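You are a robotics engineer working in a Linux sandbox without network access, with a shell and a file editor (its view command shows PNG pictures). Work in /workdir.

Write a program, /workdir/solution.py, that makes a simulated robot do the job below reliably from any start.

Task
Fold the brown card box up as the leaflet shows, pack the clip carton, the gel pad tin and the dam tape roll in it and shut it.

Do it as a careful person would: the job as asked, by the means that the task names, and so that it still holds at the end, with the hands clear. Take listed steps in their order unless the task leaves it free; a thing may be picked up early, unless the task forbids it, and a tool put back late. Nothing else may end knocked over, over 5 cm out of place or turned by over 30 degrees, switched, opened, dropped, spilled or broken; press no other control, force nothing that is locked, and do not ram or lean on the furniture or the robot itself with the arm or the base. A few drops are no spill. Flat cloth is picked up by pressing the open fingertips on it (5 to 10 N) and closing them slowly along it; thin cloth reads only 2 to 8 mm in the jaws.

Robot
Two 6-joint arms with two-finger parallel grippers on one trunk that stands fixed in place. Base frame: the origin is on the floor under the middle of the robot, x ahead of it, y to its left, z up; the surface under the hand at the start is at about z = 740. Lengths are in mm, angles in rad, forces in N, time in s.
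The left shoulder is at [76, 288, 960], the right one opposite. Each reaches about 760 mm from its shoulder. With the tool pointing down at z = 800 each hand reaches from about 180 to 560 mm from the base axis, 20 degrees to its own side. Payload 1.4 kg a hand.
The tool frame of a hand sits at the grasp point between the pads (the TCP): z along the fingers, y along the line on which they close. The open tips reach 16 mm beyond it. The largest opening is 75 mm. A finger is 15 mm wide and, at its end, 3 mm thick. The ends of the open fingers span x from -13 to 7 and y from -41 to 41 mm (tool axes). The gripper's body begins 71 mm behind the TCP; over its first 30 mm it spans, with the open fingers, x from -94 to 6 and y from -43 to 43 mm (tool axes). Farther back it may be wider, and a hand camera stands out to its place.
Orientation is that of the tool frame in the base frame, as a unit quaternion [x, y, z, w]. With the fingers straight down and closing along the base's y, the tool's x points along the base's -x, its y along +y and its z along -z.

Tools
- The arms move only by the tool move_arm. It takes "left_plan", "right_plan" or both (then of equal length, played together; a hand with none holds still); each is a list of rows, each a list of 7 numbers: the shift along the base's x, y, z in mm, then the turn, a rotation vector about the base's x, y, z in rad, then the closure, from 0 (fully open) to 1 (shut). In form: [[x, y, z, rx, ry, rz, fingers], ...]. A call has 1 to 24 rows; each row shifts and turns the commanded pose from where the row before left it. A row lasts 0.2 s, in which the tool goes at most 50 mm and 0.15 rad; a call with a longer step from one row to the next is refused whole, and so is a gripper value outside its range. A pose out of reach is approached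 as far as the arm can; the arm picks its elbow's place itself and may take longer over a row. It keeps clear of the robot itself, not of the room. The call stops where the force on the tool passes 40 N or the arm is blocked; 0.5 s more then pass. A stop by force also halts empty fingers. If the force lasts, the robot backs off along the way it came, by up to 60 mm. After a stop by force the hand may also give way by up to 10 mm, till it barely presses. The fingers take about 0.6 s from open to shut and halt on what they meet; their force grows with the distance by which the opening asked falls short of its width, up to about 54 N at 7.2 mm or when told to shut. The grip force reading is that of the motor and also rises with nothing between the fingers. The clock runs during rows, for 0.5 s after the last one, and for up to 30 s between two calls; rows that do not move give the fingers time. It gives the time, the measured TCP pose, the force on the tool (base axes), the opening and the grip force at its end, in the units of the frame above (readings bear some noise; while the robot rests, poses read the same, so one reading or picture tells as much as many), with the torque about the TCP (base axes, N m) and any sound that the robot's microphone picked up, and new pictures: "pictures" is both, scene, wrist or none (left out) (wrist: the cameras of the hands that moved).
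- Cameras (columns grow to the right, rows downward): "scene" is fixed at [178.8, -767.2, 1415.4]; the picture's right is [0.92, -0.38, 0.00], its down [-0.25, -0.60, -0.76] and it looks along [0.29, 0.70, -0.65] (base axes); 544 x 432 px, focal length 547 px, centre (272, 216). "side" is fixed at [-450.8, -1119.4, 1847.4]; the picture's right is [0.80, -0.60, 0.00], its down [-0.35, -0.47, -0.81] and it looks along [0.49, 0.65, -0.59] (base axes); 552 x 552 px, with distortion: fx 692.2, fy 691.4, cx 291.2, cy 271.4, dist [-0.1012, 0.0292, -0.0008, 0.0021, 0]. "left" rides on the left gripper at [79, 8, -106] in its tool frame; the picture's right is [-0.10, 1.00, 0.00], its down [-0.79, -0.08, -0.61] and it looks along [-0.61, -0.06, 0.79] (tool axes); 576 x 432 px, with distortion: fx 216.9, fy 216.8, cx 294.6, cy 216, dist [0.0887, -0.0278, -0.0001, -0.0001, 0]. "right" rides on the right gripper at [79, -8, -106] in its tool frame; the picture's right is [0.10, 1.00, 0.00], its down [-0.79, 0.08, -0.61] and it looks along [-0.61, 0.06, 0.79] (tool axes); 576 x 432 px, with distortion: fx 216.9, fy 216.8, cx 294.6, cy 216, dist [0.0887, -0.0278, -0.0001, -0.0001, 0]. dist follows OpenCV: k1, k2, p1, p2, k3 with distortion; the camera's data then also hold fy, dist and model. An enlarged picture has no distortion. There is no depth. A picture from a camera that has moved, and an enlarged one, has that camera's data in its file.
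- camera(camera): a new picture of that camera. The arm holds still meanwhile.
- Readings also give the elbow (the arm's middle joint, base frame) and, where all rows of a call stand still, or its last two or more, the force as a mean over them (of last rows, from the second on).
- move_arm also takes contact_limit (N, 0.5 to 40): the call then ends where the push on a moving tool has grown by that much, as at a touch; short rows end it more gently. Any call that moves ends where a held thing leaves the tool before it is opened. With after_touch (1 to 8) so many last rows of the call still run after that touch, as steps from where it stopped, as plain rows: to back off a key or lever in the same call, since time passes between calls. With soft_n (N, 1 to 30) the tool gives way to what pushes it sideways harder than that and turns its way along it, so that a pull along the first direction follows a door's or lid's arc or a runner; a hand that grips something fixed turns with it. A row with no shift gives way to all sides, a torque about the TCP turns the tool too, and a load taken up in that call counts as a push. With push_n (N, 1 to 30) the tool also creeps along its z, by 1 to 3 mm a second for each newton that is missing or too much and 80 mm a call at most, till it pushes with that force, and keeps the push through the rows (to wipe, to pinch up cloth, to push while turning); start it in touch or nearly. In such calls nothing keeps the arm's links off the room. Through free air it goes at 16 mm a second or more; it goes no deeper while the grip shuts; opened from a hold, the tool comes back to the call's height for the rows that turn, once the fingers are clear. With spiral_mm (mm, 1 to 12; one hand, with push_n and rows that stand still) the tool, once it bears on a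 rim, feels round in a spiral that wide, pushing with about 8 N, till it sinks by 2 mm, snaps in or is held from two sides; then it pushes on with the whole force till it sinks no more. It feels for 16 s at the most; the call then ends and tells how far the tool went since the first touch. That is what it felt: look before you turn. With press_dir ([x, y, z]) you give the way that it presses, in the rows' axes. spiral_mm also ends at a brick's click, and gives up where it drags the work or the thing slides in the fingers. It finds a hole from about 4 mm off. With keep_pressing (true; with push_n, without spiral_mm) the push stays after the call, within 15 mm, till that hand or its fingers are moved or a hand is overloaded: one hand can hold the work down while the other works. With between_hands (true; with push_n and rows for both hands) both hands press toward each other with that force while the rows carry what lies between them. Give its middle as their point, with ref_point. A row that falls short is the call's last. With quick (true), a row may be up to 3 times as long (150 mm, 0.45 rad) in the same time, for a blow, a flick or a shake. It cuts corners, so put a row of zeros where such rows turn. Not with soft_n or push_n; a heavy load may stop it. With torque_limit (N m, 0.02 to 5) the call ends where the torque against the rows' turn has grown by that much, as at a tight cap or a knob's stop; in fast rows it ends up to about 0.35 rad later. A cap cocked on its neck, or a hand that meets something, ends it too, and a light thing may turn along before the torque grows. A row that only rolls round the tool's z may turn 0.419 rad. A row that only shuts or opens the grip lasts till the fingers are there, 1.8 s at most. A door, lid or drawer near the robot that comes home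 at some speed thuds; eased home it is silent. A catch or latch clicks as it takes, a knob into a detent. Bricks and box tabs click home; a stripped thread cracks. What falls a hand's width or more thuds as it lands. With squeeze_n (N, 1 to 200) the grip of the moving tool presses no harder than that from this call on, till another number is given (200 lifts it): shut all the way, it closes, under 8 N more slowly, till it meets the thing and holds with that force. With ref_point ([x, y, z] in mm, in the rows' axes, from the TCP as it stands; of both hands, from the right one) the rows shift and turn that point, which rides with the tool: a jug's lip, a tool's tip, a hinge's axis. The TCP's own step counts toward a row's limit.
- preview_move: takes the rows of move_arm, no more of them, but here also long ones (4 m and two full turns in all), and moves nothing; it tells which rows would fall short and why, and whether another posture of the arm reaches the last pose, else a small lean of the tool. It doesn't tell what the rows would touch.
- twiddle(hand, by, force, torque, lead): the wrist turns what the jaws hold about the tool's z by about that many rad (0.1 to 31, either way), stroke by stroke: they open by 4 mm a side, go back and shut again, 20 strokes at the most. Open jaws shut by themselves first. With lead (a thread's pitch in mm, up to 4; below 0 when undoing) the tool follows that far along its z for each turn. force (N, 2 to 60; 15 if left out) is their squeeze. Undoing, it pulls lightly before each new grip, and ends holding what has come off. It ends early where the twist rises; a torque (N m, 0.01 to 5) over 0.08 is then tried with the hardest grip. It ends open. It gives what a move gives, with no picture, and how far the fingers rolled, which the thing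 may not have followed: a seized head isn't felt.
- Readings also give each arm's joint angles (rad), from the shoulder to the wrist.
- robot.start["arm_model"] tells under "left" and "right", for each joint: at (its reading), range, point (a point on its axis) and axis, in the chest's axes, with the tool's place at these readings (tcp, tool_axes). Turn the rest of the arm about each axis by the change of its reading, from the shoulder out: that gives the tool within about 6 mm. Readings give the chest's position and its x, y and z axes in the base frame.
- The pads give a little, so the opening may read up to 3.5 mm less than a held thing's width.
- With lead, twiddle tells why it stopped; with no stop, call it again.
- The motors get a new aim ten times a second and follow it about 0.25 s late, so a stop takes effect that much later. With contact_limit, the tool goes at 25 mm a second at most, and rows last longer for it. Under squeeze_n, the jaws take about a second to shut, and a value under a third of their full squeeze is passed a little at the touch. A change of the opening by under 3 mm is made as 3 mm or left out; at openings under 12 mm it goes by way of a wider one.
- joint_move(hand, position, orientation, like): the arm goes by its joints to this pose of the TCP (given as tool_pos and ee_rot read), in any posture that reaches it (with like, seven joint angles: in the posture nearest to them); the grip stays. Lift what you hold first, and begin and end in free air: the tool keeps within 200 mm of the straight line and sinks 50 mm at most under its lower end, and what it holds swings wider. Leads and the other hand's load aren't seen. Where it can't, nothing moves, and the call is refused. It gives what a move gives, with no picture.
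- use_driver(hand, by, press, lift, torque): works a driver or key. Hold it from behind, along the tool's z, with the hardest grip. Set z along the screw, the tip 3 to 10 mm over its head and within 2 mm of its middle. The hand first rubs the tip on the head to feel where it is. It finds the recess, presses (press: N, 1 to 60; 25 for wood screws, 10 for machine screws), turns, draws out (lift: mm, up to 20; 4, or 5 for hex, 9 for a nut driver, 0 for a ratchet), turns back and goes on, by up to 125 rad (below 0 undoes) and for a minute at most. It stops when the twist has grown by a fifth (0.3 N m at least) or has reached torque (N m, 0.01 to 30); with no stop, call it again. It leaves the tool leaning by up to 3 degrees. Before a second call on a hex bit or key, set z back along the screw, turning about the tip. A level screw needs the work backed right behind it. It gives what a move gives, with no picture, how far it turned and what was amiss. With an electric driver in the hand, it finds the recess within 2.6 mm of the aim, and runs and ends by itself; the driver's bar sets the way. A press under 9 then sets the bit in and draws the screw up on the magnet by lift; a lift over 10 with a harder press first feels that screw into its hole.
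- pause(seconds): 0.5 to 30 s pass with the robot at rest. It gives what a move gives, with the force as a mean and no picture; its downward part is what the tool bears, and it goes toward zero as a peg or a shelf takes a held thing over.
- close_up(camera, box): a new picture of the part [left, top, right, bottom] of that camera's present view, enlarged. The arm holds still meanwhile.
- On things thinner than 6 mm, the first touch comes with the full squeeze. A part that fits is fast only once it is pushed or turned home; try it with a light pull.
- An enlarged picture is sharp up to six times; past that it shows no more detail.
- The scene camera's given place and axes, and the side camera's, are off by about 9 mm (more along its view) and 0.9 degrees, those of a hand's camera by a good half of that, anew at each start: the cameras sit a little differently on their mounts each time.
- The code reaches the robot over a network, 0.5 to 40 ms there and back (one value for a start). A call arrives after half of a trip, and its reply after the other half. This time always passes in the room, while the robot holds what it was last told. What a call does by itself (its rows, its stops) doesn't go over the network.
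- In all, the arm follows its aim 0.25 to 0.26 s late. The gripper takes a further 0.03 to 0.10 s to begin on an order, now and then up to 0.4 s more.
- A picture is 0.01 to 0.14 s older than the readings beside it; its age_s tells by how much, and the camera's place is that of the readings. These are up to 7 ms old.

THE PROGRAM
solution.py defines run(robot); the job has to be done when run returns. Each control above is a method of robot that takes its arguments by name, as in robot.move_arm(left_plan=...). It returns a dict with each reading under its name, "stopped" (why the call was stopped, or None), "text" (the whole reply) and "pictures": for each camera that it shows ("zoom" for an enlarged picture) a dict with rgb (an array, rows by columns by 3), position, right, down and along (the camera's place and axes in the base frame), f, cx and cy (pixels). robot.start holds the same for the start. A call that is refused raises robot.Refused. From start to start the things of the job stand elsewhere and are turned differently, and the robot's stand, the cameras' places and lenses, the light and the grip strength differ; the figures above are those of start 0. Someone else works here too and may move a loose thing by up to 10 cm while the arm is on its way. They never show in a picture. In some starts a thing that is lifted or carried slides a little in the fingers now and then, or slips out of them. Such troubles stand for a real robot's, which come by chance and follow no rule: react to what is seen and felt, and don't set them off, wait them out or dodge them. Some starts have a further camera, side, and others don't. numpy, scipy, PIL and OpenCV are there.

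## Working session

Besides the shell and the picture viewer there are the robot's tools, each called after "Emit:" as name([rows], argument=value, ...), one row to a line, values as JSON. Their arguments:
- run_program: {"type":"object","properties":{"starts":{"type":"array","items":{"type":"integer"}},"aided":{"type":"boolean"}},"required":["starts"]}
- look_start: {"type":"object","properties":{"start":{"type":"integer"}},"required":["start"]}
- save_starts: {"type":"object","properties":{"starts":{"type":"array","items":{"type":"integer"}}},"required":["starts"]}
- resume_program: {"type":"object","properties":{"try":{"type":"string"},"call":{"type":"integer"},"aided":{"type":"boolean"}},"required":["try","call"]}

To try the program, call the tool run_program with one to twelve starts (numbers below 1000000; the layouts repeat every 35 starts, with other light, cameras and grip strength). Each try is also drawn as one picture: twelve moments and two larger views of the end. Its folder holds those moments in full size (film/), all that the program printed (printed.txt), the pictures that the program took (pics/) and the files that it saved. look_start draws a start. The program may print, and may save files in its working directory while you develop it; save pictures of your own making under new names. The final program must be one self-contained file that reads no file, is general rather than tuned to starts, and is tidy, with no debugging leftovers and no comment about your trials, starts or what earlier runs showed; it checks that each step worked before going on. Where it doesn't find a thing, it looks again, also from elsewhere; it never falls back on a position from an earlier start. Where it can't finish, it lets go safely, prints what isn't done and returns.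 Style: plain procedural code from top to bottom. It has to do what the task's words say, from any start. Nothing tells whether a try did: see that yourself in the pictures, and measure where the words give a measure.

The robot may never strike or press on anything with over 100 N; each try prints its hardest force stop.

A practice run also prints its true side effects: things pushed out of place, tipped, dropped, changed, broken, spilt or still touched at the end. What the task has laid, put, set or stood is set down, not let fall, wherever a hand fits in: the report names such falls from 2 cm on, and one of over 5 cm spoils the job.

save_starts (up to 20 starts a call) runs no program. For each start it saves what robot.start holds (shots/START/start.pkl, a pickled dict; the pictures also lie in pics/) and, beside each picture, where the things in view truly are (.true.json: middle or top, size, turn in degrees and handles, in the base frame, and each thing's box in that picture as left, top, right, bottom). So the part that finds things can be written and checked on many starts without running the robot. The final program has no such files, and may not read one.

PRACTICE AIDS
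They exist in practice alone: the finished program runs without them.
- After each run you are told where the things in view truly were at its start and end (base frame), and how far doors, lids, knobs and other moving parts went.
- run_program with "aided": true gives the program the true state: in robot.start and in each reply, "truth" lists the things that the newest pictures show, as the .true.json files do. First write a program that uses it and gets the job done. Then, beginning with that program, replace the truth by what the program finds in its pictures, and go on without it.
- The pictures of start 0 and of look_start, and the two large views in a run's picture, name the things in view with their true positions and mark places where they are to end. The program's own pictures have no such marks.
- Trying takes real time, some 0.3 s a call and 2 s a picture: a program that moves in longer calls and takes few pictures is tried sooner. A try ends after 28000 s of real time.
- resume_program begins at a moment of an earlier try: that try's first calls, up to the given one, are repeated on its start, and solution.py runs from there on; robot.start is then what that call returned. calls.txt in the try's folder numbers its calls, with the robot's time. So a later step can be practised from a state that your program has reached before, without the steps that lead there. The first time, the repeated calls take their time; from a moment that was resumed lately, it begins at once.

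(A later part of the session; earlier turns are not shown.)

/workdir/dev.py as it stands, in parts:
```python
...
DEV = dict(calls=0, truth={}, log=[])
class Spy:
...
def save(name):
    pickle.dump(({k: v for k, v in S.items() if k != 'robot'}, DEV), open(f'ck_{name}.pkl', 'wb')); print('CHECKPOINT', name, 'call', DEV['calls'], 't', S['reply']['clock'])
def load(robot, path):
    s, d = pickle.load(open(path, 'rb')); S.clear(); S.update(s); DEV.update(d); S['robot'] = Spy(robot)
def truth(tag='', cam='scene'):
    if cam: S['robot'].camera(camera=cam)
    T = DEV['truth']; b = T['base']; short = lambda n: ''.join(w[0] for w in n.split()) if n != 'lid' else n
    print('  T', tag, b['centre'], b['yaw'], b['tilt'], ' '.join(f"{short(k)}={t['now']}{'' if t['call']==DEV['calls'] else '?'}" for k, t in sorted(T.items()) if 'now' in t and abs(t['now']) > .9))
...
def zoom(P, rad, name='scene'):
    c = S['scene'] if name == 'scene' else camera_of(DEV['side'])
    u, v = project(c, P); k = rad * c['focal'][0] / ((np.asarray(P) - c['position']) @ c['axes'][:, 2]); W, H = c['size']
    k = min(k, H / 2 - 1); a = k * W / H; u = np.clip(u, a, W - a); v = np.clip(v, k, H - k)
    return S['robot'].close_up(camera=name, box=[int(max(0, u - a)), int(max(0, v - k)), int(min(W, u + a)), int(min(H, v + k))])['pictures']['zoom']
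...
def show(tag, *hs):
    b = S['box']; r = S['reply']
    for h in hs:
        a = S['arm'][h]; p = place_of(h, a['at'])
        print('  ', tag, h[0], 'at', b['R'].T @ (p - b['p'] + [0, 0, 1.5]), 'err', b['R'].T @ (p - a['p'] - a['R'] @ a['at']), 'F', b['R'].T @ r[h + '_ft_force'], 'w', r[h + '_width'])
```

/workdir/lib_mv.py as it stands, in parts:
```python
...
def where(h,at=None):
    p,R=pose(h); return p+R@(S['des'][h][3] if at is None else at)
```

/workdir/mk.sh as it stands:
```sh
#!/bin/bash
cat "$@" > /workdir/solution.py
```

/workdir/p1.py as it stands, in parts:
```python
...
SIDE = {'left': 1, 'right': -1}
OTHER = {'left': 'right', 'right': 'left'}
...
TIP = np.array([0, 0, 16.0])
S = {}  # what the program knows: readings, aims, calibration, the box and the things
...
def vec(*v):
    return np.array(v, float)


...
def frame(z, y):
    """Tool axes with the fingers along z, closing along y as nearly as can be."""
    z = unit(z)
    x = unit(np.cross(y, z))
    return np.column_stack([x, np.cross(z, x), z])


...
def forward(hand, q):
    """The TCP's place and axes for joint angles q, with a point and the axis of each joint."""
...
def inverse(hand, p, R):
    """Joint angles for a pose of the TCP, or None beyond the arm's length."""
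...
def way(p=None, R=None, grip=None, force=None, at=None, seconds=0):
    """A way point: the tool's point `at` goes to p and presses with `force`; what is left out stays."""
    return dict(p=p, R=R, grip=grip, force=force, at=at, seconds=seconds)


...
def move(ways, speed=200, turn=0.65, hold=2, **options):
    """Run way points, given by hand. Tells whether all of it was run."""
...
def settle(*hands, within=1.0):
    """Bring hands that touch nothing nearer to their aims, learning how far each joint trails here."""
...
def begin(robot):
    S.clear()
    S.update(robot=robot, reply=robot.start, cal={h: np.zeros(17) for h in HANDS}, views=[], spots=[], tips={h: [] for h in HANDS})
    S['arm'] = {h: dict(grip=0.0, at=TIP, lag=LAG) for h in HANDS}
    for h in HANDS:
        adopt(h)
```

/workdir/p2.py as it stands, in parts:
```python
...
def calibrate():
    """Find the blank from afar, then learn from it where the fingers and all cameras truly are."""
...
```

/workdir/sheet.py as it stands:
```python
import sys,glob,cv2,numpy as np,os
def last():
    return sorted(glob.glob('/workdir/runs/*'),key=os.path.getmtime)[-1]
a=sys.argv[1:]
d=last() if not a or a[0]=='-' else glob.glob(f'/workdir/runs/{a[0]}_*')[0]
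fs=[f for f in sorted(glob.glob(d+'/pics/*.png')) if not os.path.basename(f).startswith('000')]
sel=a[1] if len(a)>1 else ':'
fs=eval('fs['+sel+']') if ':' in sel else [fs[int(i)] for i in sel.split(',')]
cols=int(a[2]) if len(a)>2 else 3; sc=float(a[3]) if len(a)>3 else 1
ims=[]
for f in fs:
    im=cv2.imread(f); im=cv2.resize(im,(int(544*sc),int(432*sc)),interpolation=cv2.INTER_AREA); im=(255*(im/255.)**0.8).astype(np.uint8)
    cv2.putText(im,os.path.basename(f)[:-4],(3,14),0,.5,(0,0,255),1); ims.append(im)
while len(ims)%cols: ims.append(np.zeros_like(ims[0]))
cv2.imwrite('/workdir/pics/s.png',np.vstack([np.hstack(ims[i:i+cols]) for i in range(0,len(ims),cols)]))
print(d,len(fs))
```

View /workdir/start0/pics/000_scene.png

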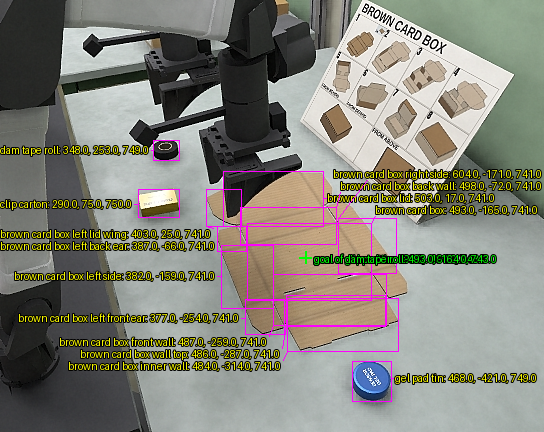

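```bash
cd /workdir; ls pics runs/002_start0/pics | head -80; cat > t13.py <<'E'
import pickle,numpy as np
exec(open('p1.py').read())
L,out=pickle.load(open('runs/022_start15/prev.pkl','rb'))
np.set_printoptions(precision=0,suppress=True,linewidth=200)
B=[(o[1],o[2],'body' in o[3]) for o in out if o[0]=='body' and 'joint' not in o[3]]
rows=[]
for p,R,bad in B:
    q=inverse('right',p,R); pts=forward('right',q)[2]
    rows.append((bad,p+R@[90,-8,-115],p+R@[-44,0,-166],p+R@[-90,0,-90],pts[3],pts[2]))
rows.sort(key=lambda r:min(r[1][0],r[2][0],r[3][0]))
for r in rows[::2]: print(int(r[0]),'cam',r[1],'wrist',r[2],'body',r[3],'j4',r[4])
E
python t13.py
```

```text
pics:
g1.png
g2.png
g3.png
lay0.png
lay1.png
rect.png
s.png
scenes0.png
scenes12.png

runs/002_start0/pics:
000_left.json
000_left.png
000_right.json
000_right.png
000_scene.json
000_scene.png
000_side.json
000_side.png
001_zoom.json
001_zoom.png
002_zoom.json
002_zoom.png
003_zoom.json
003_zoom.png
004_zoom.json
004_zoom.png
005_zoom.json
005_zoom.png
006_zoom.json
006_zoom.png
007_zoom.json
007_zoom.png
008_zoom.json
008_zoom.png
1 cam [101.  43. 858.] wrist [181.  25. 976.] body [262.  22. 940.] j4 [ 173.    5. 1047.]
0 cam [104.  69. 935.] wrist [222.   5. 985.] body [277.  15. 916.] j4 [ 208.  -22. 1053.]
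1 cam [ 106. -395.  850.] wrist [ 169. -423.  976.] body [ 228. -356.  979.] j4 [ 202. -460. 1030.]
1 cam [114.  52. 832.] wrist [195. -57. 879.] body [276. -27. 858.] j4 [ 161. -117.  907.]
0 cam [ 116. -216.  887.] wrist [ 190. -303.  974.] body [ 256. -328.  919.] j4 [ 157. -302. 1041.]
0 cam [ 117. -333.  910.] wrist [ 242. -295.  967.] body [ 291. -285.  894.] j4 [ 239. -295. 1041.]
0 cam [ 121. -261.  896.] wrist [ 221. -362.  917.] body [ 290. -325.  876.] j4 [ 210. -359.  991.]
0 cam [123.  81. 882.] wrist [ 194.   66. 1006.] body [277.  57. 976.] j4 [ 187.   47. 1078.]
0 cam [ 197. -219. 1028.] wrist [ 124.  -98. 1002.] body [145. -85. 916.] j4 [ 128.  -84. 1075.]
0 cam [ 125. -351.  873.] wrist [ 216. -335.  983.] body [ 267. -269.  952.] j4 [ 211. -334. 1057.]
0 cam [ 126. -259.  879.] wrist [ 222. -317.  968.] body [ 298. -295.  927.] j4 [ 188. -314. 1034.]
1 cam [170. -56. 965.] wrist [127.  80. 980.] body [177. 119. 918.] j4 [ 126.   76. 1054.]
1 cam [128. -13. 802.] wrist [ 166. -100.  911.] body [253. -84. 914.] j4 [ 134. -160.  940.]
1 cam [ 151. -262.  951.] wrist [ 129. -123.  982.] body [179. -84. 920.] j4 [ 125. -134. 1056.]
1 cam [130. -48. 886.] wrist [227.  54. 912.] body [270.  57. 834.] j4 [236.  72. 984.]
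0 cam [ 131. -291.  894.] wrist [ 232. -392.  908.] body [ 278. -379.  833.] j4 [ 242. -398.  982.]
0 cam [ 133. -125.  951.] wrist [ 194. -242. 1008.] body [ 247. -267.  942.] j4 [ 166. -255. 1076.]
1 cam [ 136. -397.  822.] wrist [ 160. -396.  963.] body [ 220. -331.  969.] j4 [ 172. -407. 1036.]
0 cam [137.  74. 899.] wrist [252. 154. 930.] body [294. 154. 851.] j4 [ 260.  171. 1002.]
0 cam [ 138. -195.  915.] wrist [ 271. -170.  962.] body [ 310. -146.  885.] j4 [ 270. -171. 1036.]
1 cam [ 139. -106.  938.] wrist [ 227. -208.  889.] body [ 258. -169.  815.] j4 [ 190. -229.  950.]
1 cam [142. 126. 866.] wrist [186.  26. 959.] body [264.   4. 923.] j4 [ 173.   -7. 1024.]
0 cam [ 144. -274.  942.] wrist [ 273. -259. 1002.] body [ 320. -229.  933.] j4 [ 268. -260. 1076.]
1 cam [ 144. -234.  859.] wrist [ 260. -318.  843.] body [ 312. -264.  795.] j4 [ 248. -317.  916.]
0 cam [ 146. -259.  881.] wrist [ 201. -245. 1013.] body [ 287. -252.  996.] j4 [ 153. -263. 1067.]
1 cam [147. -22. 837.] wrist [153.  -3. 979.] body [228.  44. 986.] j4 [ 135.  -62. 1020.]
1 cam [149.  -6. 831.] wrist [232.   9. 947.] body [311.  20. 909.] j4 [ 218.  -15. 1016.]
1 cam [ 188. -332.  944.] wrist [ 150. -447.  866.] body [ 178. -422.  785.] j4 [ 169. -479.  930.]
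0 cam [ 152. -180.  928.] wrist [ 255. -148. 1022.] body [ 327. -157.  971.] j4 [ 243. -158. 1095.]
0 cam [155.   4. 885.] wrist [240.  50. 991.] body [319.  52. 949.] j4 [ 235.   41. 1064.]
1 cam [176. -87. 919.] wrist [156.  55. 931.] body [179.  81. 849.] j4 [ 159.   67. 1004.]
1 cam [ 156. -211.  857.] wrist [ 246. -212.  970.] body [ 322. -234.  929.] j4 [ 219. -225. 1038.]
1 cam [ 157. -100.  779.] wrist [ 199. -162.  901.] body [ 286. -168.  887.] j4 [ 159. -202.  950.]
0 cam [184. -42. 887.] wrist [158.  99. 904.] body [226. 133. 860.] j4 [156.  92. 978.]
0 cam [ 194. -369.  907.] wrist [ 159. -289. 1022.] body [ 194. -211.  998.] j4 [ 113. -294. 1080.]
0 cam [159. 123. 877.] wrist [183.  17. 971.] body [269.   1. 956.] j4 [ 163.  -34. 1021.]
0 cam [ 160.  -30. 1018.] wrist [ 295.  -71. 1044.] body [320. -95. 962.] j4 [ 306.  -60. 1116.]
1 cam [ 160. -168.  859.] wrist [ 242. -251.  943.] body [ 295. -289.  883.] j4 [ 223. -256. 1015.]
0 cam [163. -71. 918.] wrist [ 299. -109.  943.] body [ 324. -133.  861.] j4 [ 312.  -99. 1015.]
1 cam [164. -83. 923.] wrist [ 244. -202.  923.] body [ 265. -207.  837.] j4 [ 233. -208.  997.]
0 cam [ 166. -195.  893.] wrist [ 215. -318.  949.] body [ 269. -345.  884.] j4 [ 185. -315. 1017.]
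1 cam [166.  78. 804.] wrist [189. -27. 899.] body [274. -47. 881.] j4 [166. -75. 951.]
0 cam [ 167. -145.  880.] wrist [ 248. -215.  976.] body [ 327. -177.  961.] j4 [ 191. -241. 1016.]
0 cam [ 167. -192.  940.] wrist [ 307. -198.  975.] body [ 342. -150.  909.] j4 [ 299. -202. 1049.]
0 cam [ 212. -409.  875.] wrist [ 168. -334.  990.] body [ 196. -253.  968.] j4 [ 145. -327. 1060.]
0 cam [169. -16. 943.] wrist [ 255. -131.  930.] body [ 311. -102.  869.] j4 [ 211. -169.  978.]
1 cam [ 229. -189.  884.] wrist [171. -61. 851.] body [231. -31. 794.] j4 [158. -87. 920.]
1 cam [174. -58. 855.] wrist [237. -77. 983.] body [313. -32. 970.] j4 [ 200. -124. 1027.]
0 cam [ 175. -196.  949.] wrist [ 261. -269. 1038.] body [ 310. -314.  980.] j4 [ 245. -271. 1111.]
1 cam [175. -71. 800.] wrist [209. -39. 936.] body [261.  32. 923.] j4 [181. -89. 983.]
1 cam [ 176. -317.  950.] wrist [ 215. -434.  876.] body [ 235. -397.  797.] j4 [ 251. -465.  933.]
0 cam [179.  11. 965.] wrist [ 238.  130. 1020.] body [272. 166. 947.] j4 [ 237.  129. 1095.]
0 cam [180. 101. 989.] wrist [272.  -8. 985.] body [283. -17. 898.] j4 [ 265.  -18. 1059.]
0 cam [180.  15. 897.] wrist [243. 139. 934.] body [290. 156. 861.] j4 [ 247.  149. 1008.]
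0 cam [181. -48. 880.] wrist [279. -19. 981.] body [353. -25. 933.] j4 [ 271.  -29. 1054.]
0 cam [ 182. -214.  849.] wrist [ 264. -156.  952.] body [ 343. -155.  912.] j4 [ 240. -172. 1021.]
1 cam [ 183. -281.  921.] wrist [ 204. -139.  924.] body [ 237. -126.  843.] j4 [ 210. -132.  998.]
0 cam [ 184. -338.  871.] wrist [ 238. -337. 1005.] body [ 325. -339.  987.] j4 [ 185. -326. 1056.]
0 cam [ 186. -361.  895.] wrist [ 278. -261.  942.] body [ 307. -229.  864.] j4 [ 282. -261. 1016.]
0 cam [ 188.   88. 1008.] wrist [ 306.   18. 1051.] body [341.  -4. 973.] j4 [ 305.   17. 1126.]
0 cam [ 189. -167.  884.] wrist [ 286. -136.  985.] body [349. -97. 935.] j4 [ 260. -155. 1052.]
0 cam [ 189. -258.  957.] wrist [ 264. -178. 1050.] body [ 279. -106. 1001.] j4 [ 254. -184. 1124.]
1 cam [ 191. -128.  947.] wrist [ 231. -264.  925.] body [ 239. -264.  836.] j4 [ 226. -266.  999.]
1 cam [ 229. -291.  890.] wrist [ 191. -403.  808.] body [ 240. -387.  736.] j4 [ 168. -385.  877.]
0 cam [192. -79. 820.] wrist [ 248. -152.  930.] body [ 334. -149.  909.] j4 [ 202. -188.  976.]
0 cam [193. -77. 780.] wrist [211. -58. 921.] body [300. -62. 927.] j4 [185. -99. 977.]
0 cam [ 194. -260.  894.] wrist [ 307. -346.  913.] body [ 361. -315.  849.] j4 [ 303. -345.  987.]
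0 cam [195. -77. 889.] wrist [288.  28. 918.] body [299.  63. 836.] j4 [295.  37. 991.]
0 cam [199. -69. 881.] wrist [ 262. -137.  990.] body [ 347. -114.  976.] j4 [ 213. -176. 1030.]
0 cam [ 200. -418.  829.] wrist [ 265. -382.  951.] body [ 315. -314.  924.] j4 [ 263. -382. 1026.]
0 cam [ 201. -166.  850.] wrist [271. -83. 944.] body [330. -44. 890.] j4 [ 253. -102. 1014.]
0 cam [ 201. -223. 1000.] wrist [ 308. -306. 1048.] body [ 344. -332.  971.] j4 [ 308. -306. 1122.]
0 cam [ 202. -117.  879.] wrist [ 289. -135.  992.] body [ 360. -170.  952.] j4 [ 274. -145. 1064.]
0 cam [ 202. -311.  883.] wrist [ 217. -237. 1005.] body [ 303. -218. 1002.] j4 [ 159. -260. 1045.]
0 cam [ 204. -177.  967.] wrist [ 259. -298. 1021.] body [ 301. -330.  949.] j4 [ 239. -298. 1092.]
0 cam [204. -14. 886.] wrist [ 273.   29. 1004.] body [345.  66. 968.] j4 [ 252.   -3. 1068.]
0 cam [ 266. -442.  937.] wrist [ 205. -343. 1022.] body [ 234. -269.  984.] j4 [ 173. -334. 1089.]
1 cam [258.  -3. 871.] wrist [206. 117. 931.] body [206. 171. 861.] j4 [ 201.  104. 1004.]
0 cam [ 233. -258.  928.] wrist [ 206. -376.  849.] body [ 224. -345.  768.] j4 [ 213. -379.  923.]
0 cam [ 206. -303.  883.] wrist [ 342. -300.  930.] body [ 382. -260.  861.] j4 [ 348. -300. 1004.]
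0 cam [208. -61. 817.] wrist [267. -35. 945.] body [353. -40. 924.] j4 [ 247.  -61. 1012.]
0 cam [ 222. -390.  933.] wrist [ 209. -247.  939.] body [ 251. -224.  865.] j4 [ 182. -256. 1008.]
0 cam [ 210. -184.  807.] wrist [224. -97. 920.] body [272. -31. 883.] j4 [ 197. -130.  980.]
0 cam [211.  11. 868.] wrist [280.  33. 991.] body [350.  81. 962.] j4 [ 254.   -6. 1048.]
0 cam [ 211. -119.  825.] wrist [ 251. -226.  913.] body [ 337. -233.  892.] j4 [ 192. -248.  953.]
0 cam [ 212. -307.  942.] wrist [ 258. -173.  968.] body [ 293. -153.  889.] j4 [ 257. -174. 1042.]
0 cam [ 265. -279.  960.] wrist [ 213. -148.  935.] body [ 259. -126.  862.] j4 [ 193. -167. 1004.]
0 cam [213.  56. 966.] wrist [ 343.   75. 1024.] body [395.  58. 954.] j4 [ 349.   84. 1098.]
0 cam [ 214. -103. 1012.] wrist [ 289. -215. 1060.] body [ 299. -261.  984.] j4 [ 301. -211. 1133.]
0 cam [ 216. -393.  991.] wrist [ 306. -498.  954.] body [ 346. -461.  883.] j4 [ 339. -525. 1015.]
0 cam [ 217. -253.  912.] wrist [ 326. -346.  897.] body [ 356. -322.  817.] j4 [ 341. -348.  969.]
0 cam [ 271. -243.  934.] wrist [ 218. -110.  938.] body [223. -88. 852.] j4 [ 221. -106. 1013.]
0 cam [ 219. -133. 1018.] wrist [ 358. -109. 1046.] body [384. -76. 968.] j4 [ 360. -107. 1120.]
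0 cam [ 220. -291.  852.] wrist [ 240. -202.  963.] body [ 319. -167.  941.] j4 [ 193. -228. 1013.]
0 cam [220.   6. 948.] wrist [358.  14. 987.] body [398.   2. 909.] j4 [ 365.   22. 1061.]
0 cam [220. -11. 851.] wrist [278. -33. 981.] body [353.  15. 973.] j4 [ 239.  -81. 1021.]
0 cam [ 221. -235.  832.] wrist [ 229. -233.  975.] body [ 275. -158.  988.] j4 [ 168. -257. 1011.]
0 cam [ 221. -255.  891.] wrist [ 297. -341.  977.] body [ 378. -334.  940.] j4 [ 254. -334. 1037.]
0 cam [222.  20. 899.] wrist [345.  89. 930.] body [378. 101. 849.] j4 [ 351.   97. 1004.]
0 cam [222. -31. 881.] wrist [ 287.  -77. 1001.] body [372. -59. 981.] j4 [ 247. -116. 1049.]
0 cam [ 223. -218.  951.] wrist [ 313. -108.  972.] body [336. -90. 889.] j4 [ 324.  -99. 1045.]
0 cam [224. -34. 860.] wrist [242.  80. 947.] body [282. 136. 891.] j4 [ 231.   57. 1017.]
0 cam [ 248. -109.  910.] wrist [ 225. -216. 1002.] body [ 266. -283.  961.] j4 [ 197. -230. 1070.]
0 cam [239. -49. 775.] wrist [225.   3. 908.] body [274.  77. 902.] j4 [196. -50. 951.]
0 cam [ 226. -101.  905.] wrist [ 321. -136. 1007.] body [ 389. -161.  957.] j4 [ 303. -147. 1078.]
0 cam [ 278. -138.  790.] wrist [226. -80. 911.] body [253.   4. 901.] j4 [ 189. -129.  953.]
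0 cam [244. -28. 886.] wrist [227. 108. 931.] body [300. 145. 897.] j4 [216.  81. 999.]
0 cam [ 227. -325.  890.] wrist [ 264. -391. 1012.] body [ 352. -392. 1004.] j4 [ 211. -368. 1059.]
0 cam [ 228. -178.  932.] wrist [ 347. -120.  989.] body [ 396. -109.  915.] j4 [ 345. -121. 1063.]
0 cam [ 229. -398.  893.] wrist [ 354. -340.  935.] body [ 374. -292.  863.] j4 [ 377. -343. 1006.]
0 cam [ 230. -320.  879.] wrist [ 336. -230.  915.] body [ 349. -189.  838.] j4 [ 353. -226.  988.]
0 cam [231.  30. 877.] wrist [253. -65. 982.] body [ 312. -118.  943.] j4 [ 240.  -80. 1054.]
0 cam [ 271. -156.  975.] wrist [ 258. -290. 1025.] body [ 231. -332.  952.] j4 [ 274. -289. 1098.]
0 cam [ 233. -341.  960.] wrist [ 316. -458.  973.] body [ 388. -432.  928.] j4 [ 313. -456. 1047.]
0 cam [ 234. -283.  949.] wrist [ 370. -284.  993.] body [ 410. -246.  924.] j4 [ 375. -284. 1068.]
0 cam [ 235. -304.  897.] wrist [ 259. -247. 1026.] body [ 341. -216. 1015.] j4 [ 202. -262. 1071.]
0 cam [236.  11. 884.] wrist [332. -90. 919.] body [401. -65. 869.] j4 [ 288. -124.  969.]
0 cam [ 271. -110.  892.] wrist [236. -14. 994.] body [251.  62. 950.] j4 [ 216.  -48. 1057.]
0 cam [ 237. -298.  839.] wrist [ 307. -259.  958.] body [ 376. -216.  923.] j4 [ 268. -265. 1021.]
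0 cam [ 276. -184.  831.] wrist [239. -73. 913.] body [297. -12. 885.] j4 [ 206. -115.  965.]
0 cam [ 272. -199.  954.] wrist [ 239. -331.  909.] body [ 249. -321.  821.] j4 [ 226. -329.  982.]
0 cam [ 255. -241.  937.] wrist [ 240. -109.  991.] body [300. -65. 943.] j4 [ 213. -138. 1054.]
0 cam [ 270. -243.  975.] wrist [ 241. -102.  983.] body [297. -71. 922.] j4 [ 219. -126. 1050.]
0 cam [ 292. -399.  766.] wrist [ 243. -345.  890.] body [ 277. -263.  886.] j4 [ 203. -335.  952.]
0 cam [ 309. -253.  916.] wrist [ 244. -125.  922.] body [264. -93. 842.] j4 [ 231. -137.  994.]
0 cam [ 316. -103.  811.] wrist [246. -17. 902.] body [275.  62. 875.] j4 [215. -64. 950.]
0 cam [264.  43. 854.] wrist [247. -50. 962.] body [ 317. -103.  948.] j4 [ 223.  -81. 1025.]
0 cam [320.  17. 885.] wrist [251. 142. 869.] body [290. 172. 795.] j4 [247. 131. 943.]
0 cam [ 277. -242.  862.] wrist [ 256. -360.  941.] body [ 309. -417.  899.] j4 [ 206. -345.  995.]
0 cam [ 337. -133.  814.] wrist [258. -73. 918.] body [286.  11. 913.] j4 [ 214. -123.  951.]
```

```bash
cd /workdir; python sheet.py 002 0:6 3 1; ls runs/004_start7/pics | head -30; cat shots/15/*.true.json | head -c 5000
```

```text
/workdir/runs/002_start0 6
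000_left.json
000_left.png
000_right.json
000_right.png
000_scene.json
000_scene.png
000_side.json
000_side.png
031_scene.json
031_scene.png
034_zoom.json
034_zoom.png
035_zoom.json
035_zoom.png
036_zoom.json
036_zoom.png
037_zoom.json
037_zoom.png
038_zoom.json
038_zoom.png
039_zoom.json
039_zoom.pngcat: 'shots/15/*.true.json': No such file or directory
```

View /workdir/pics/s.png

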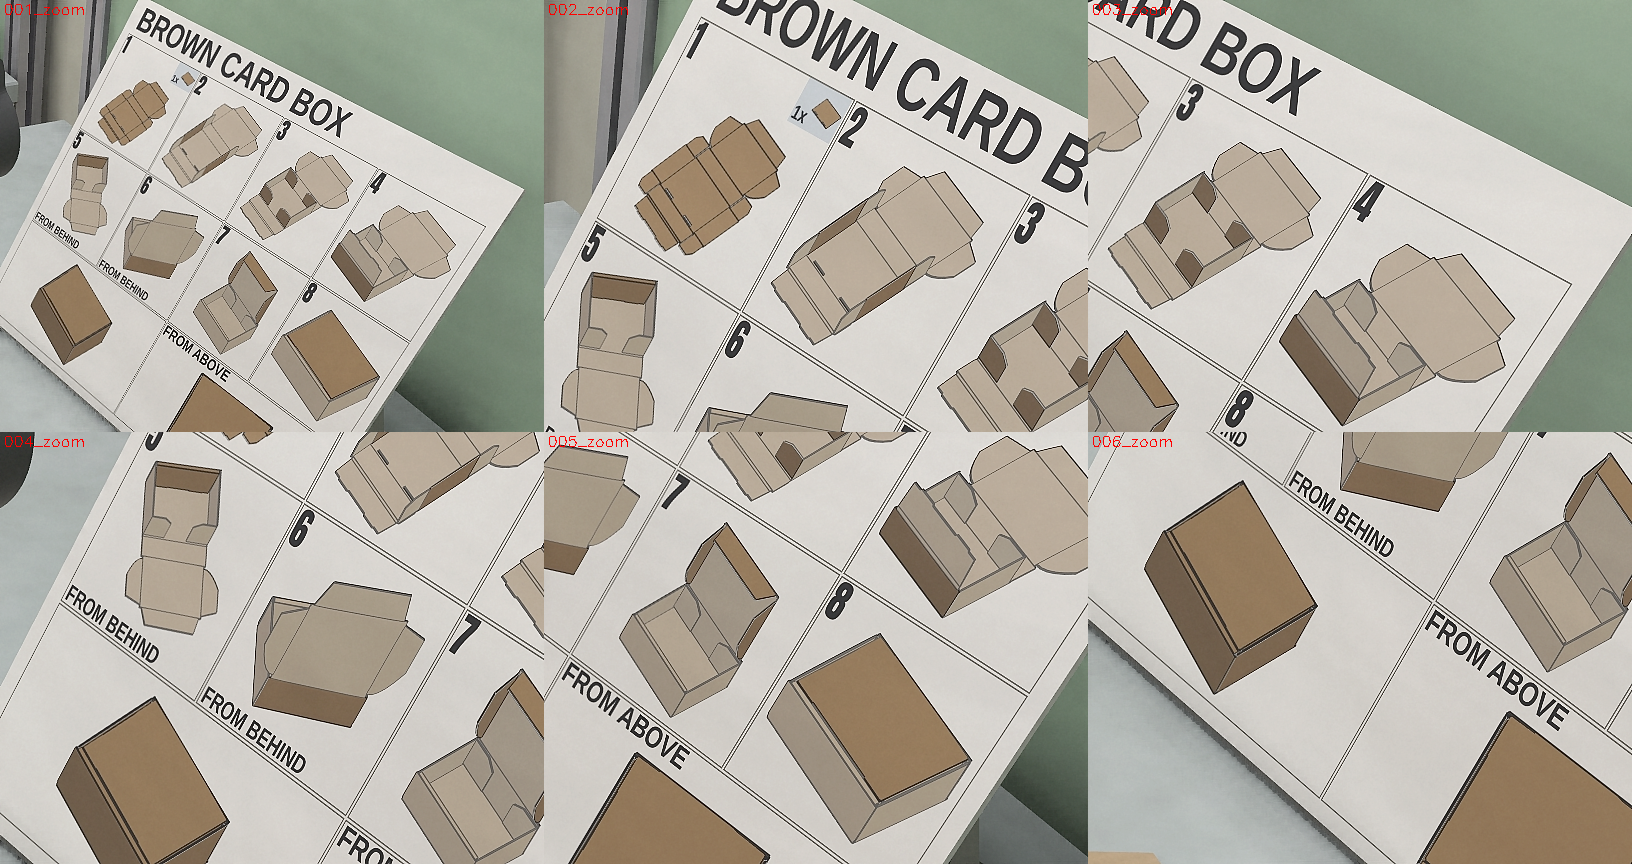

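```bash
cd /workdir; cat > t13.py <<'E'
import pickle,numpy as np,re
exec(open('p1.py').read())
from scipy.optimize import minimize
L,out=pickle.load(open('runs/022_start15/prev.pkl','rb'))
np.set_printoptions(precision=0,suppress=True,linewidth=200)
def balls(h,p,R,r):
    q=inverse(h,p,R); pts=forward(h,q)[2]
    loc=np.array([[0,0,5],[-12,0,-25],[-30,0,-52],[-72,0,-88],[-44,0,-88],[-16,0,-88],[-44,0,-130],[30,0,-122],[82,8*SIDE[h],-115]])
    c=np.vstack([p+loc@R.T,pts[4],pts[3],pts[3]*.75+pts[2]*.25,pts[3]*.5+pts[2]*.5])
    return c,np.array([r[0],r[1],r[2],r[3],r[3],r[3],r[4],r[5],r[6],r[7],r[8],r[8],r[8]])
r0=np.array([12,22,32,45,40,15,28,40,42.])
H=[(balls('right',o[1],o[2],r0)[0],'other arm' in o[3],o[3]) for o in out if o[0]=='hand']
cl=balls('left',*L,r0)[0]
D=np.array([np.linalg.norm(c[:,None]-cl[None],axis=2) for c,_,_ in H]); bad=np.array([b for _,b,_ in H])
def gap(r):
    rr=balls('left',*L,r)[1]; return (D-rr[:,None]-rr[None]).min((1,2))
f=lambda r: np.log1p(np.exp(gap(r)*np.where(bad,1,-1)/3)).sum()+((r-r0)**2).sum()/200
r=minimize(f,r0,method='Powell').x; g=gap(r); print(r,f(r)); print(np.sort(g[bad])[::-1][:20]); print(np.sort(g[~bad])[:20])
B=[(o[1],o[2],'body' in o[3],o[3]) for o in out if o[0]=='body' and 'joint' not in o[3] and 'row 1' not in o[3]]
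rr=balls('left',*L,r)[1]
C=np.array([balls('right',b[0],b[1],r)[0] for b in B]); bad=np.array([b[2] for b in B])
print(len(B),bad.sum())
for c,b in zip(C,B):
    if b[2]:
        i=(c[:,0]-rr).argmin(); print(i,c[i],round(c[i,0]-rr[i]),re.search(r'short by (\S+)',b[3]).group(1))
print('ok')
X=[(c[(c[:,0]-rr).argmin()],(c[:,0]-rr).min(),(c[:,0]-rr).argmin()) for c,b in zip(C,B) if not b[2]]
for x in sorted(X,key=lambda x:x[1])[:25]: print(x[2],x[0],round(x[1]))
E
python t13.py
```

```text
[10. 21. 32. 21. 62.  2. -4. 40. 42.] 67.37276991378376
[12. 11. 11.  8.  7.  5.  4.  0. -1. -1. -1. -1. -2. -2. -3. -3. -4. -5. -6. -7.]
[-14. -11. -10. -10.  -9.  -6.  -5.  -5.  -3.  -3.  -2.  -2.   2.   3.   3.   7.   9.   9.   9.   9.]
259 51
8 [136. -43. 885.] 141 13.0
12 [ 109. -134. 1071.] 67 119.0
12 [ 148. -110. 1043.] 106 48.0
12 [ 126. -204. 1096.] 84 148.0
8 [ 136. -396.  805.] 140 67.0
12 [ 180. -236. 1107.] 138 5.0
12 [ 124.  -55. 1097.] 82 116.0
12 [ 151. -142. 1093.] 109 16.0
12 [ 111. -139. 1118.] 69 103.0
12 [ 174.  -94. 1104.] 132 90.0
12 [ 140.  -92. 1112.] 98 19.0
12 [ 131. -165. 1066.] 89 137.0
12 [ 158. -124. 1033.] 116 176.0
12 [ 181. -234. 1076.] 139 23.0
12 [ 115. -120. 1117.] 73 16.0
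12 [ 129. -186. 1130.] 87 42.0
6 [ 167. -422.  845.] 105 34.0
10 [ 168. -385.  877.] 126 32.0
8 [137. -59. 860.] 141 31.0
12 [ 168. -277. 1110.] 126 14.0
12 [ 166.    3. 1072.] 124 42.0
12 [ 137.   -3. 1076.] 95 123.0
12 [ 201.  -65. 1091.] 159 51.0
12 [  34. -293. 1122.] -8 14.0
12 [ 120. -352. 1127.] 78 27.0
12 [ 154. -206. 1076.] 112 54.0
6 [ 219. -404.  855.] 157 15.0
12 [  90. -222. 1139.] 48 22.0
12 [ 142. -261. 1131.] 100 12.0
12 [ 119. -140. 1113.] 77 110.0
12 [ 155. -274. 1120.] 113 10.0
12 [ 107.  -31. 1118.] 65 30.0
12 [  91. -314. 1121.] 49 45.0
12 [ 109.  -71. 1071.] 67 74.0
8 [ 140. -383.  849.] 144 33.0
12 [ 100. -298. 1125.] 58 14.0
12 [ 148. -399. 1126.] 106 75.0
12 [ 147. -117. 1068.] 105 61.0
12 [ 105. -293. 1125.] 63 39.0
12 [ 117. -186. 1103.] 75 74.0
12 [ 110. -348. 1129.] 68 49.0
12 [ 133.  -27. 1085.] 91 73.0
12 [ 150. -187. 1124.] 108 20.0
12 [  74. -292. 1120.] 32 13.0
12 [ 166. -181. 1106.] 124 8.0
12 [ 184. -300. 1080.] 142 24.0
12 [ 138.  -88. 1124.] 96 34.0
8 [ 151. -236.  856.] 156 30.0
12 [ 133. -168. 1131.] 91 53.0
12 [ 117. -134. 1097.] 75 108.0
12 [ 152. -338. 1119.] 110 10.0
ok
12 [ -12. -308. 1095.] -54
12 [  18. -328. 1128.] -24
12 [  37. -292. 1129.] -5
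12 [  37. -293. 1116.] -5
12 [  40. -294. 1116.] -2
12 [  46. -285. 1113.] 4
12 [  48. -305. 1124.] 6
12 [  57. -300. 1117.] 15
12 [  57. -300. 1117.] 15
12 [  62. -299. 1133.] 20
12 [  62. -301. 1138.] 20
12 [  66. -298. 1121.] 24
12 [  66. -304. 1120.] 24
12 [  77. -285. 1129.] 35
12 [  79. -284. 1131.] 37
12 [  86. -305. 1131.] 44
12 [  86. -297. 1159.] 44
12 [  95. -312. 1132.] 53
12 [  98. -181. 1149.] 56
12 [ 100. -289. 1141.] 58
12 [ 101. -304. 1125.] 59
12 [ 103. -283. 1116.] 61
12 [ 103. -201. 1126.] 61
12 [ 105. -320. 1144.] 63
12 [ 105. -277. 1142.] 63
```

```bash
cd /workdir; ls shots/15 shots/15/pics; cat dv.py; python - <<'E'
import json,glob
for s in range(23):
    fs=glob.glob(f'/workdir/shots/{s}/pics/*.true.json'); T={}
    for f in fs:
        d=json.load(open(f)); d=d if isinstance(d,list) else d.get('things',d)
        for t in d: T[t['name']]=t
    b=T['brown card box']; g=lambda n:[round(v) for v in T[n]['centre'][:2]] if n in T else None
    print(s,g('brown card box'),b['yaw'],'carton',g('clip carton'),T.get('clip carton',{}).get('yaw'),'tin',g('gel pad tin'),'tape',g('dam tape roll'),len(fs))
print(json.dumps(list(T.values()))[:3000])
E
```

```text
shots/15:
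pics
start.pkl

shots/15/pics:
000_left.json
000_left.png
000_left.true.json
000_right.json
000_right.png
000_right.true.json
000_scene.json
000_scene.png
000_scene.true.json
000_side.json
000_side.png
000_side.true.json
import json, numpy as np, cv2
np.set_printoptions(precision=2,suppress=True,linewidth=200)
def loadpic(path):
    c=json.load(open(path+'.json')); c={k:(np.array(v) if isinstance(v,list) else v) for k,v in c.items()}
    c['rgb']=cv2.imread(path+'.png')[:,:,::-1].copy(); return c
def proj(c,P):
    P=np.asarray(P,float); d=P-c['position']
    z=d@c['along']; x=d@c['right']/z; y=d@c['down']/z
    if 'dist' in c:
        k1,k2,p1,p2,k3=c['dist']; r2=x*x+y*y; s=1+k1*r2+k2*r2*r2+k3*r2**3
        x,y=x*s+2*p1*x*y+p2*(r2+2*x*x), y*s+p1*(r2+2*y*y)+2*p2*x*y
    return np.stack([c['f']*x+c['cx'],c.get('fy',c['f'])*y+c['cy']],-1)
def rect(c,o,yaw,xr,yr,s,z=743):
    xs=np.arange(xr[0],xr[1],1/s); ys=np.arange(yr[1],yr[0],-1/s)
    X,Y=np.meshgrid(xs,ys); ca,sa=np.cos(yaw),np.sin(yaw)
    P=np.stack([o[0]+ca*X-sa*Y,o[1]+sa*X+ca*Y,np.full_like(X,z)],-1)
    uv=(proj(c,P)-0.5).astype(np.float32)
    im=cv2.remap(c['rgb'],uv[...,0],uv[...,1],cv2.INTER_CUBIC)
    m=(uv[...,0]>=0)&(uv[...,1]>=0)&(uv[...,0]<c['rgb'].shape[1]-1)&(uv[...,1]<c['rgb'].shape[0]-1)
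    return im,m
def save(name,im): cv2.imwrite('/workdir/pics/'+name+'.png',np.ascontiguousarray(im[:,:,::-1]))
0 [493, -165] -3.0 carton [290, 75] 175.0 tin [468, -421] tape [348, 253] 4
1 [490, -55] 110.0 carton [336, -298] 6.0 tin [553, -365] tape [309, 32] 4
2 [410, 40] -60.0 carton [284, -246] -103.0 tin [396, -265] tape [381, 395] 4
3 [315, 111] -98.0 carton [367, -286] -19.0 tin [457, -133] tape [415, 521] 4
4 [457, 44] -97.0 carton [474, -180] 127.0 tin [388, -222] tape [564, 239] 4
5 [402, 100] -120.0 carton [648, -156] -27.0 tin [537, -195] tape [524, 415] 4
6 [500, -35] -135.0 carton [419, -306] 60.0 tin [429, -201] tape [456, 244] 4
7 [429, 87] -108.0 carton [501, -139] 42.0 tin [424, -242] tape [474, 362] 4
8 [404, 41] -71.0 carton [456, -155] -144.0 tin [574, -188] tape [463, 340] 4
9 [475, -27] -26.0 carton [362, -280] -78.0 tin [541, -247] tape [461, 353] 4
10 [294, 112] -95.0 carton [276, -170] 13.0 tin [395, -113] tape [415, 322] 4
11 [423, 109] 142.0 carton [511, -243] -114.0 tin [402, -232] tape [304, 317] 4
12 [316, -39] -86.0 carton [433, -305] 31.0 tin [323, -341] tape [405, 160] 4
13 [456, 141] 84.0 carton [330, -236] 161.0 tin [520, -215] tape [468, 349] 4
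14 [460, 130] -118.0 carton [472, -173] -13.0 tin [486, -73] tape [595, 521] 4
15 [396, 35] -13.0 carton [259, -199] -35.0 tin [375, -267] tape [257, 340] 4
16 [349, 143] 40.0 carton [301, -193] -133.0 tin [235, -85] tape [433, 307] 4
17 [334, 4] -71.0 carton [494, -256] -28.0 tin [508, -153] tape [376, 270] 4
18 [344, -63] -92.0 carton [225, -287] 121.0 tin [321, -286] tape [230, 146] 4
19 [461, 2] -178.0 carton [331, -407] 138.0 tin [306, -292] tape [437, 249] 4
20 [537, -155] 106.0 carton [305, -404] 161.0 tin [504, -468] tape [602, 73] 4
21 [439, -103] -85.0 carton [464, -298] -149.0 tin [451, -403] tape [440, 94] 4
22 [437, -28] -124.0 carton [273, -229] 147.0 tin [437, -264] tape [388, 196] 4
[{"name": "brown card box", "centre": [437.0, -28.0, 741.0], "size": [173.0, 138.0, 3.0], "yaw": -124.0, "tilt": 0, "foot_top_z": [740.0, 743.0], "box": [162, 155, 284, 253]}, {"name": "clip carton", "centre": [273.0, -229.0, 750.0], "size": [70.0, 45.0, 21.0], "yaw": 147.0, "tilt": 0, "foot_top_z": [740.0, 761.0], "box": [-8, 93, 54, 163]}, {"name": "brown card box inside", "top": [438.0, -29.0, 743.0], "size": [146.0, 101.0], "yaw": -124.0}, {"name": "gel pad tin", "centre": [437.0, -264.0, 749.0], "size": [51.0, 51.0, 19.0], "yaw": 7.0, "tilt": 0, "foot_top_z": [740.0, 759.0], "box": [65, 216, 109, 245]}, {"name": "dam tape roll", "centre": [388.0, 196.0, 749.0], "size": [54.0, 54.0, 18.0], "yaw": -92.0, "tilt": 0, "foot_top_z": [740.0, 758.0], "box": [335, 149, 375, 188]}, {"name": "brown card box inner wall", "centre": [313.0, 55.0, 741.0], "handles": [[300.0, 64.0, 741.0]], "moves": "turns", "axis": [0.55, 0.83, 0.0], "pivot": [333.0, 42.0, 741.0], "now": -0.0, "shut_open": [90.0, 0.0], "box": [180, 80, 310, 170]}, {"name": "brown card box right side", "centre": [375.0,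 -120.0, 741.0], "moves": "turns", "axis": [-0.83, 0.55, 0.0], "pivot": [389.0, -100.0, 741.0], "now": 0.0, "shut_open": [90.0, 0.0], "box": [131, 140, 174, 223]}, {"name": "brown card box wall top", "centre": [336.0, 40.0, 741.0], "moves": "turns", "axis": [0.55, 0.83, 0.0], "pivot": [339.0, 38.0, 741.0], "now": -0.0, "shut_open": [90.0, 0.0], "box": [180, 119, 297, 173]}, {"name": "brown card box front wall", "centre": [359.0, 24.0, 741.0], "moves": "turns", "axis": [0.55, 0.83, 0.0], "pivot": [380.0, 11.0, 741.0], "now": -0.0, "shut_open": [90.0, 0.0], "box": [173, 121, 298, 199]}, {"name": "brown card box left front ear", "centre": [420.0, 117.0, 741.0], "handles": [[395.0, 122.0, 741.0]], "moves": "turns", "axis": [0.55, 0.83, 0.0], "pivot": [444.0, 102.0, 741.0], "now": -0.0, "shut_open": [90.0, 0.0], "box": [285, 171, 320, 211]}, {"name": "brown card box right back ear", "centre": [453.0, -172.0, 741.0], "handles": [[473.0, -180.0, 741.0]], "moves": "turns", "axis": [-0.55, -0.83, 0.0], "pivot": [430.0, -157.0, 741.0], "now": 0.0, "shut_open": [90.0, 0.0], "box": [132, 213, 162, 243]}, {"name": "brown card box right front ear", "centre": [296.0, -67.0, 741.0], "handles": [[280.0, -51.0, 741.0]], "moves": "turns", "axis": [0.55, 0.83, 0.0], "pivot": [320.0, -84.0, 741.0], "now": -0.0, "shut_open": [90.0, 0.0], "box": [135, 101, 178, 156]}, {"name": "brown card box left side", "centre": [499.0, 65.0, 741.0], "moves": "turns", "axis": [0.83, -0.55, 0.0], "pivot": [485.0, 44.0, 741.0], "now": 0.0, "shut_open": [90.0, 0.0], "box": [257, 200, 310, 258]}, {"name": "brown card box right lid wing", "centre": [536.0, -214.0, 741.0], "handles": [[537.0, -232.0, 741.0]], "moves": "turns", "axis": [-0.83, 0.55, 0.0], "pivot": [543.0, -197.0, 741.0], "now": 0.0, "shut_open": [90.0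, 0.0], "box": [136, 243, 163, 280]}, {"name": "brown card box back wall", "centre": [515.0, -80.0, 741.
```

View /workdir/pics/lay0.png

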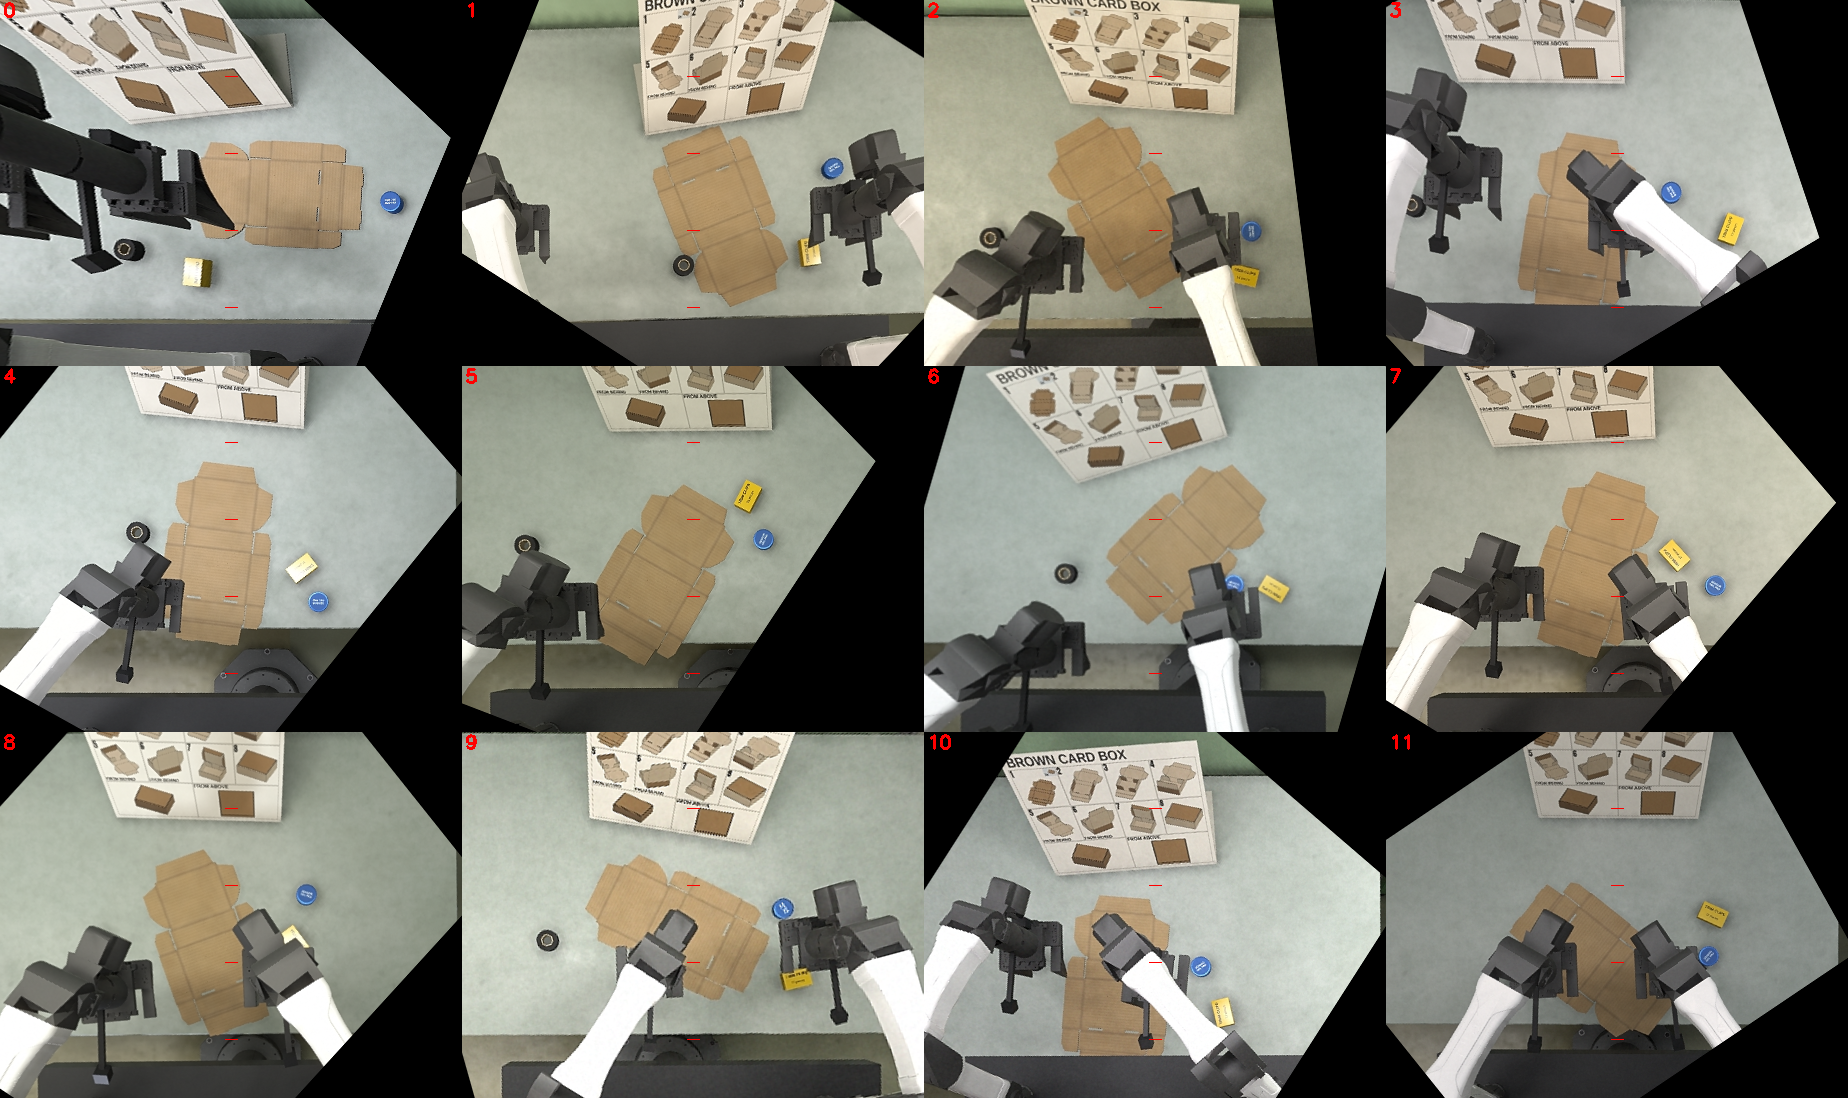

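```bash
cd /workdir; cat >> dev.py <<'E'
def W(*v): b=S['box']; return b['p']+b['R']@(vec(*v)-[0,0,1.5])
def V(*v): return S['box']['R']@vec(*v)
def start(robot):
    begin(Spy(robot)); DEV['side']=robot.start['pictures'].get('side'); calibrate(); save('cal'); print(S['spots'])
E
cat > x3.py <<'E'
def lift(h,s,lean=13,N=8,steps=(10,25,45,75,105)):
    o=OTHER[h]
    Ro=frame(V(s*np.sin(.45),0,-np.cos(.45)),V(-1,0,0))
    R=frame(V(-s*np.sin(np.radians(lean)),0,-np.cos(np.radians(lean))),V(-1,0,0))
    at=vec(0,3*s,16)
    print(R@at-R@TIP)
    move({o:[way(W(-30*s,0,70),Ro,1,at=TIP),way(W(-30*s,0,10))],h:[way(W(142*s,0,70),R,1,at=at),way(W(141*s,0,10))]})
    settle(h); show('above',h,o)
    move({o:[way(W(-30*s,0,3)),way(force=[0,0,-18])],h:[way(W(140*s,0,1.4)),way(force=[0,0,-3])]},speed=30); show('down',h,o)
    move({h:[way(W(136*s,0,1.4)),way(force=V(-s*N,0,-1))]},speed=20); show('pushed',h,o)
    zoom(W(136*s,0,0),40)
    a0=0
    for a in steps:
        ws=[]
        for t in np.radians(np.linspace(a0,a,int((a-a0)/6)+2)[1:]):
            d=V(s*np.cos(t),0,np.sin(t)); ws.append(way(W(86.5*s,0,1.5)+49.5*d,force=-N*d+V(-s*np.sin(t),0,np.cos(t))))
        move({h:ws},speed=40); show(f'arc {a}',h); a0=a
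        truth(); 
    move({h:[way(force=[0,0,0]),way(W(110*s,0,100))]}); truth('released')
def run(robot):
    start(robot); truth()
    lift('right',1)
E
./mk.sh p1.py p2.py dev.py x3.py
```

```text
(no output)
```

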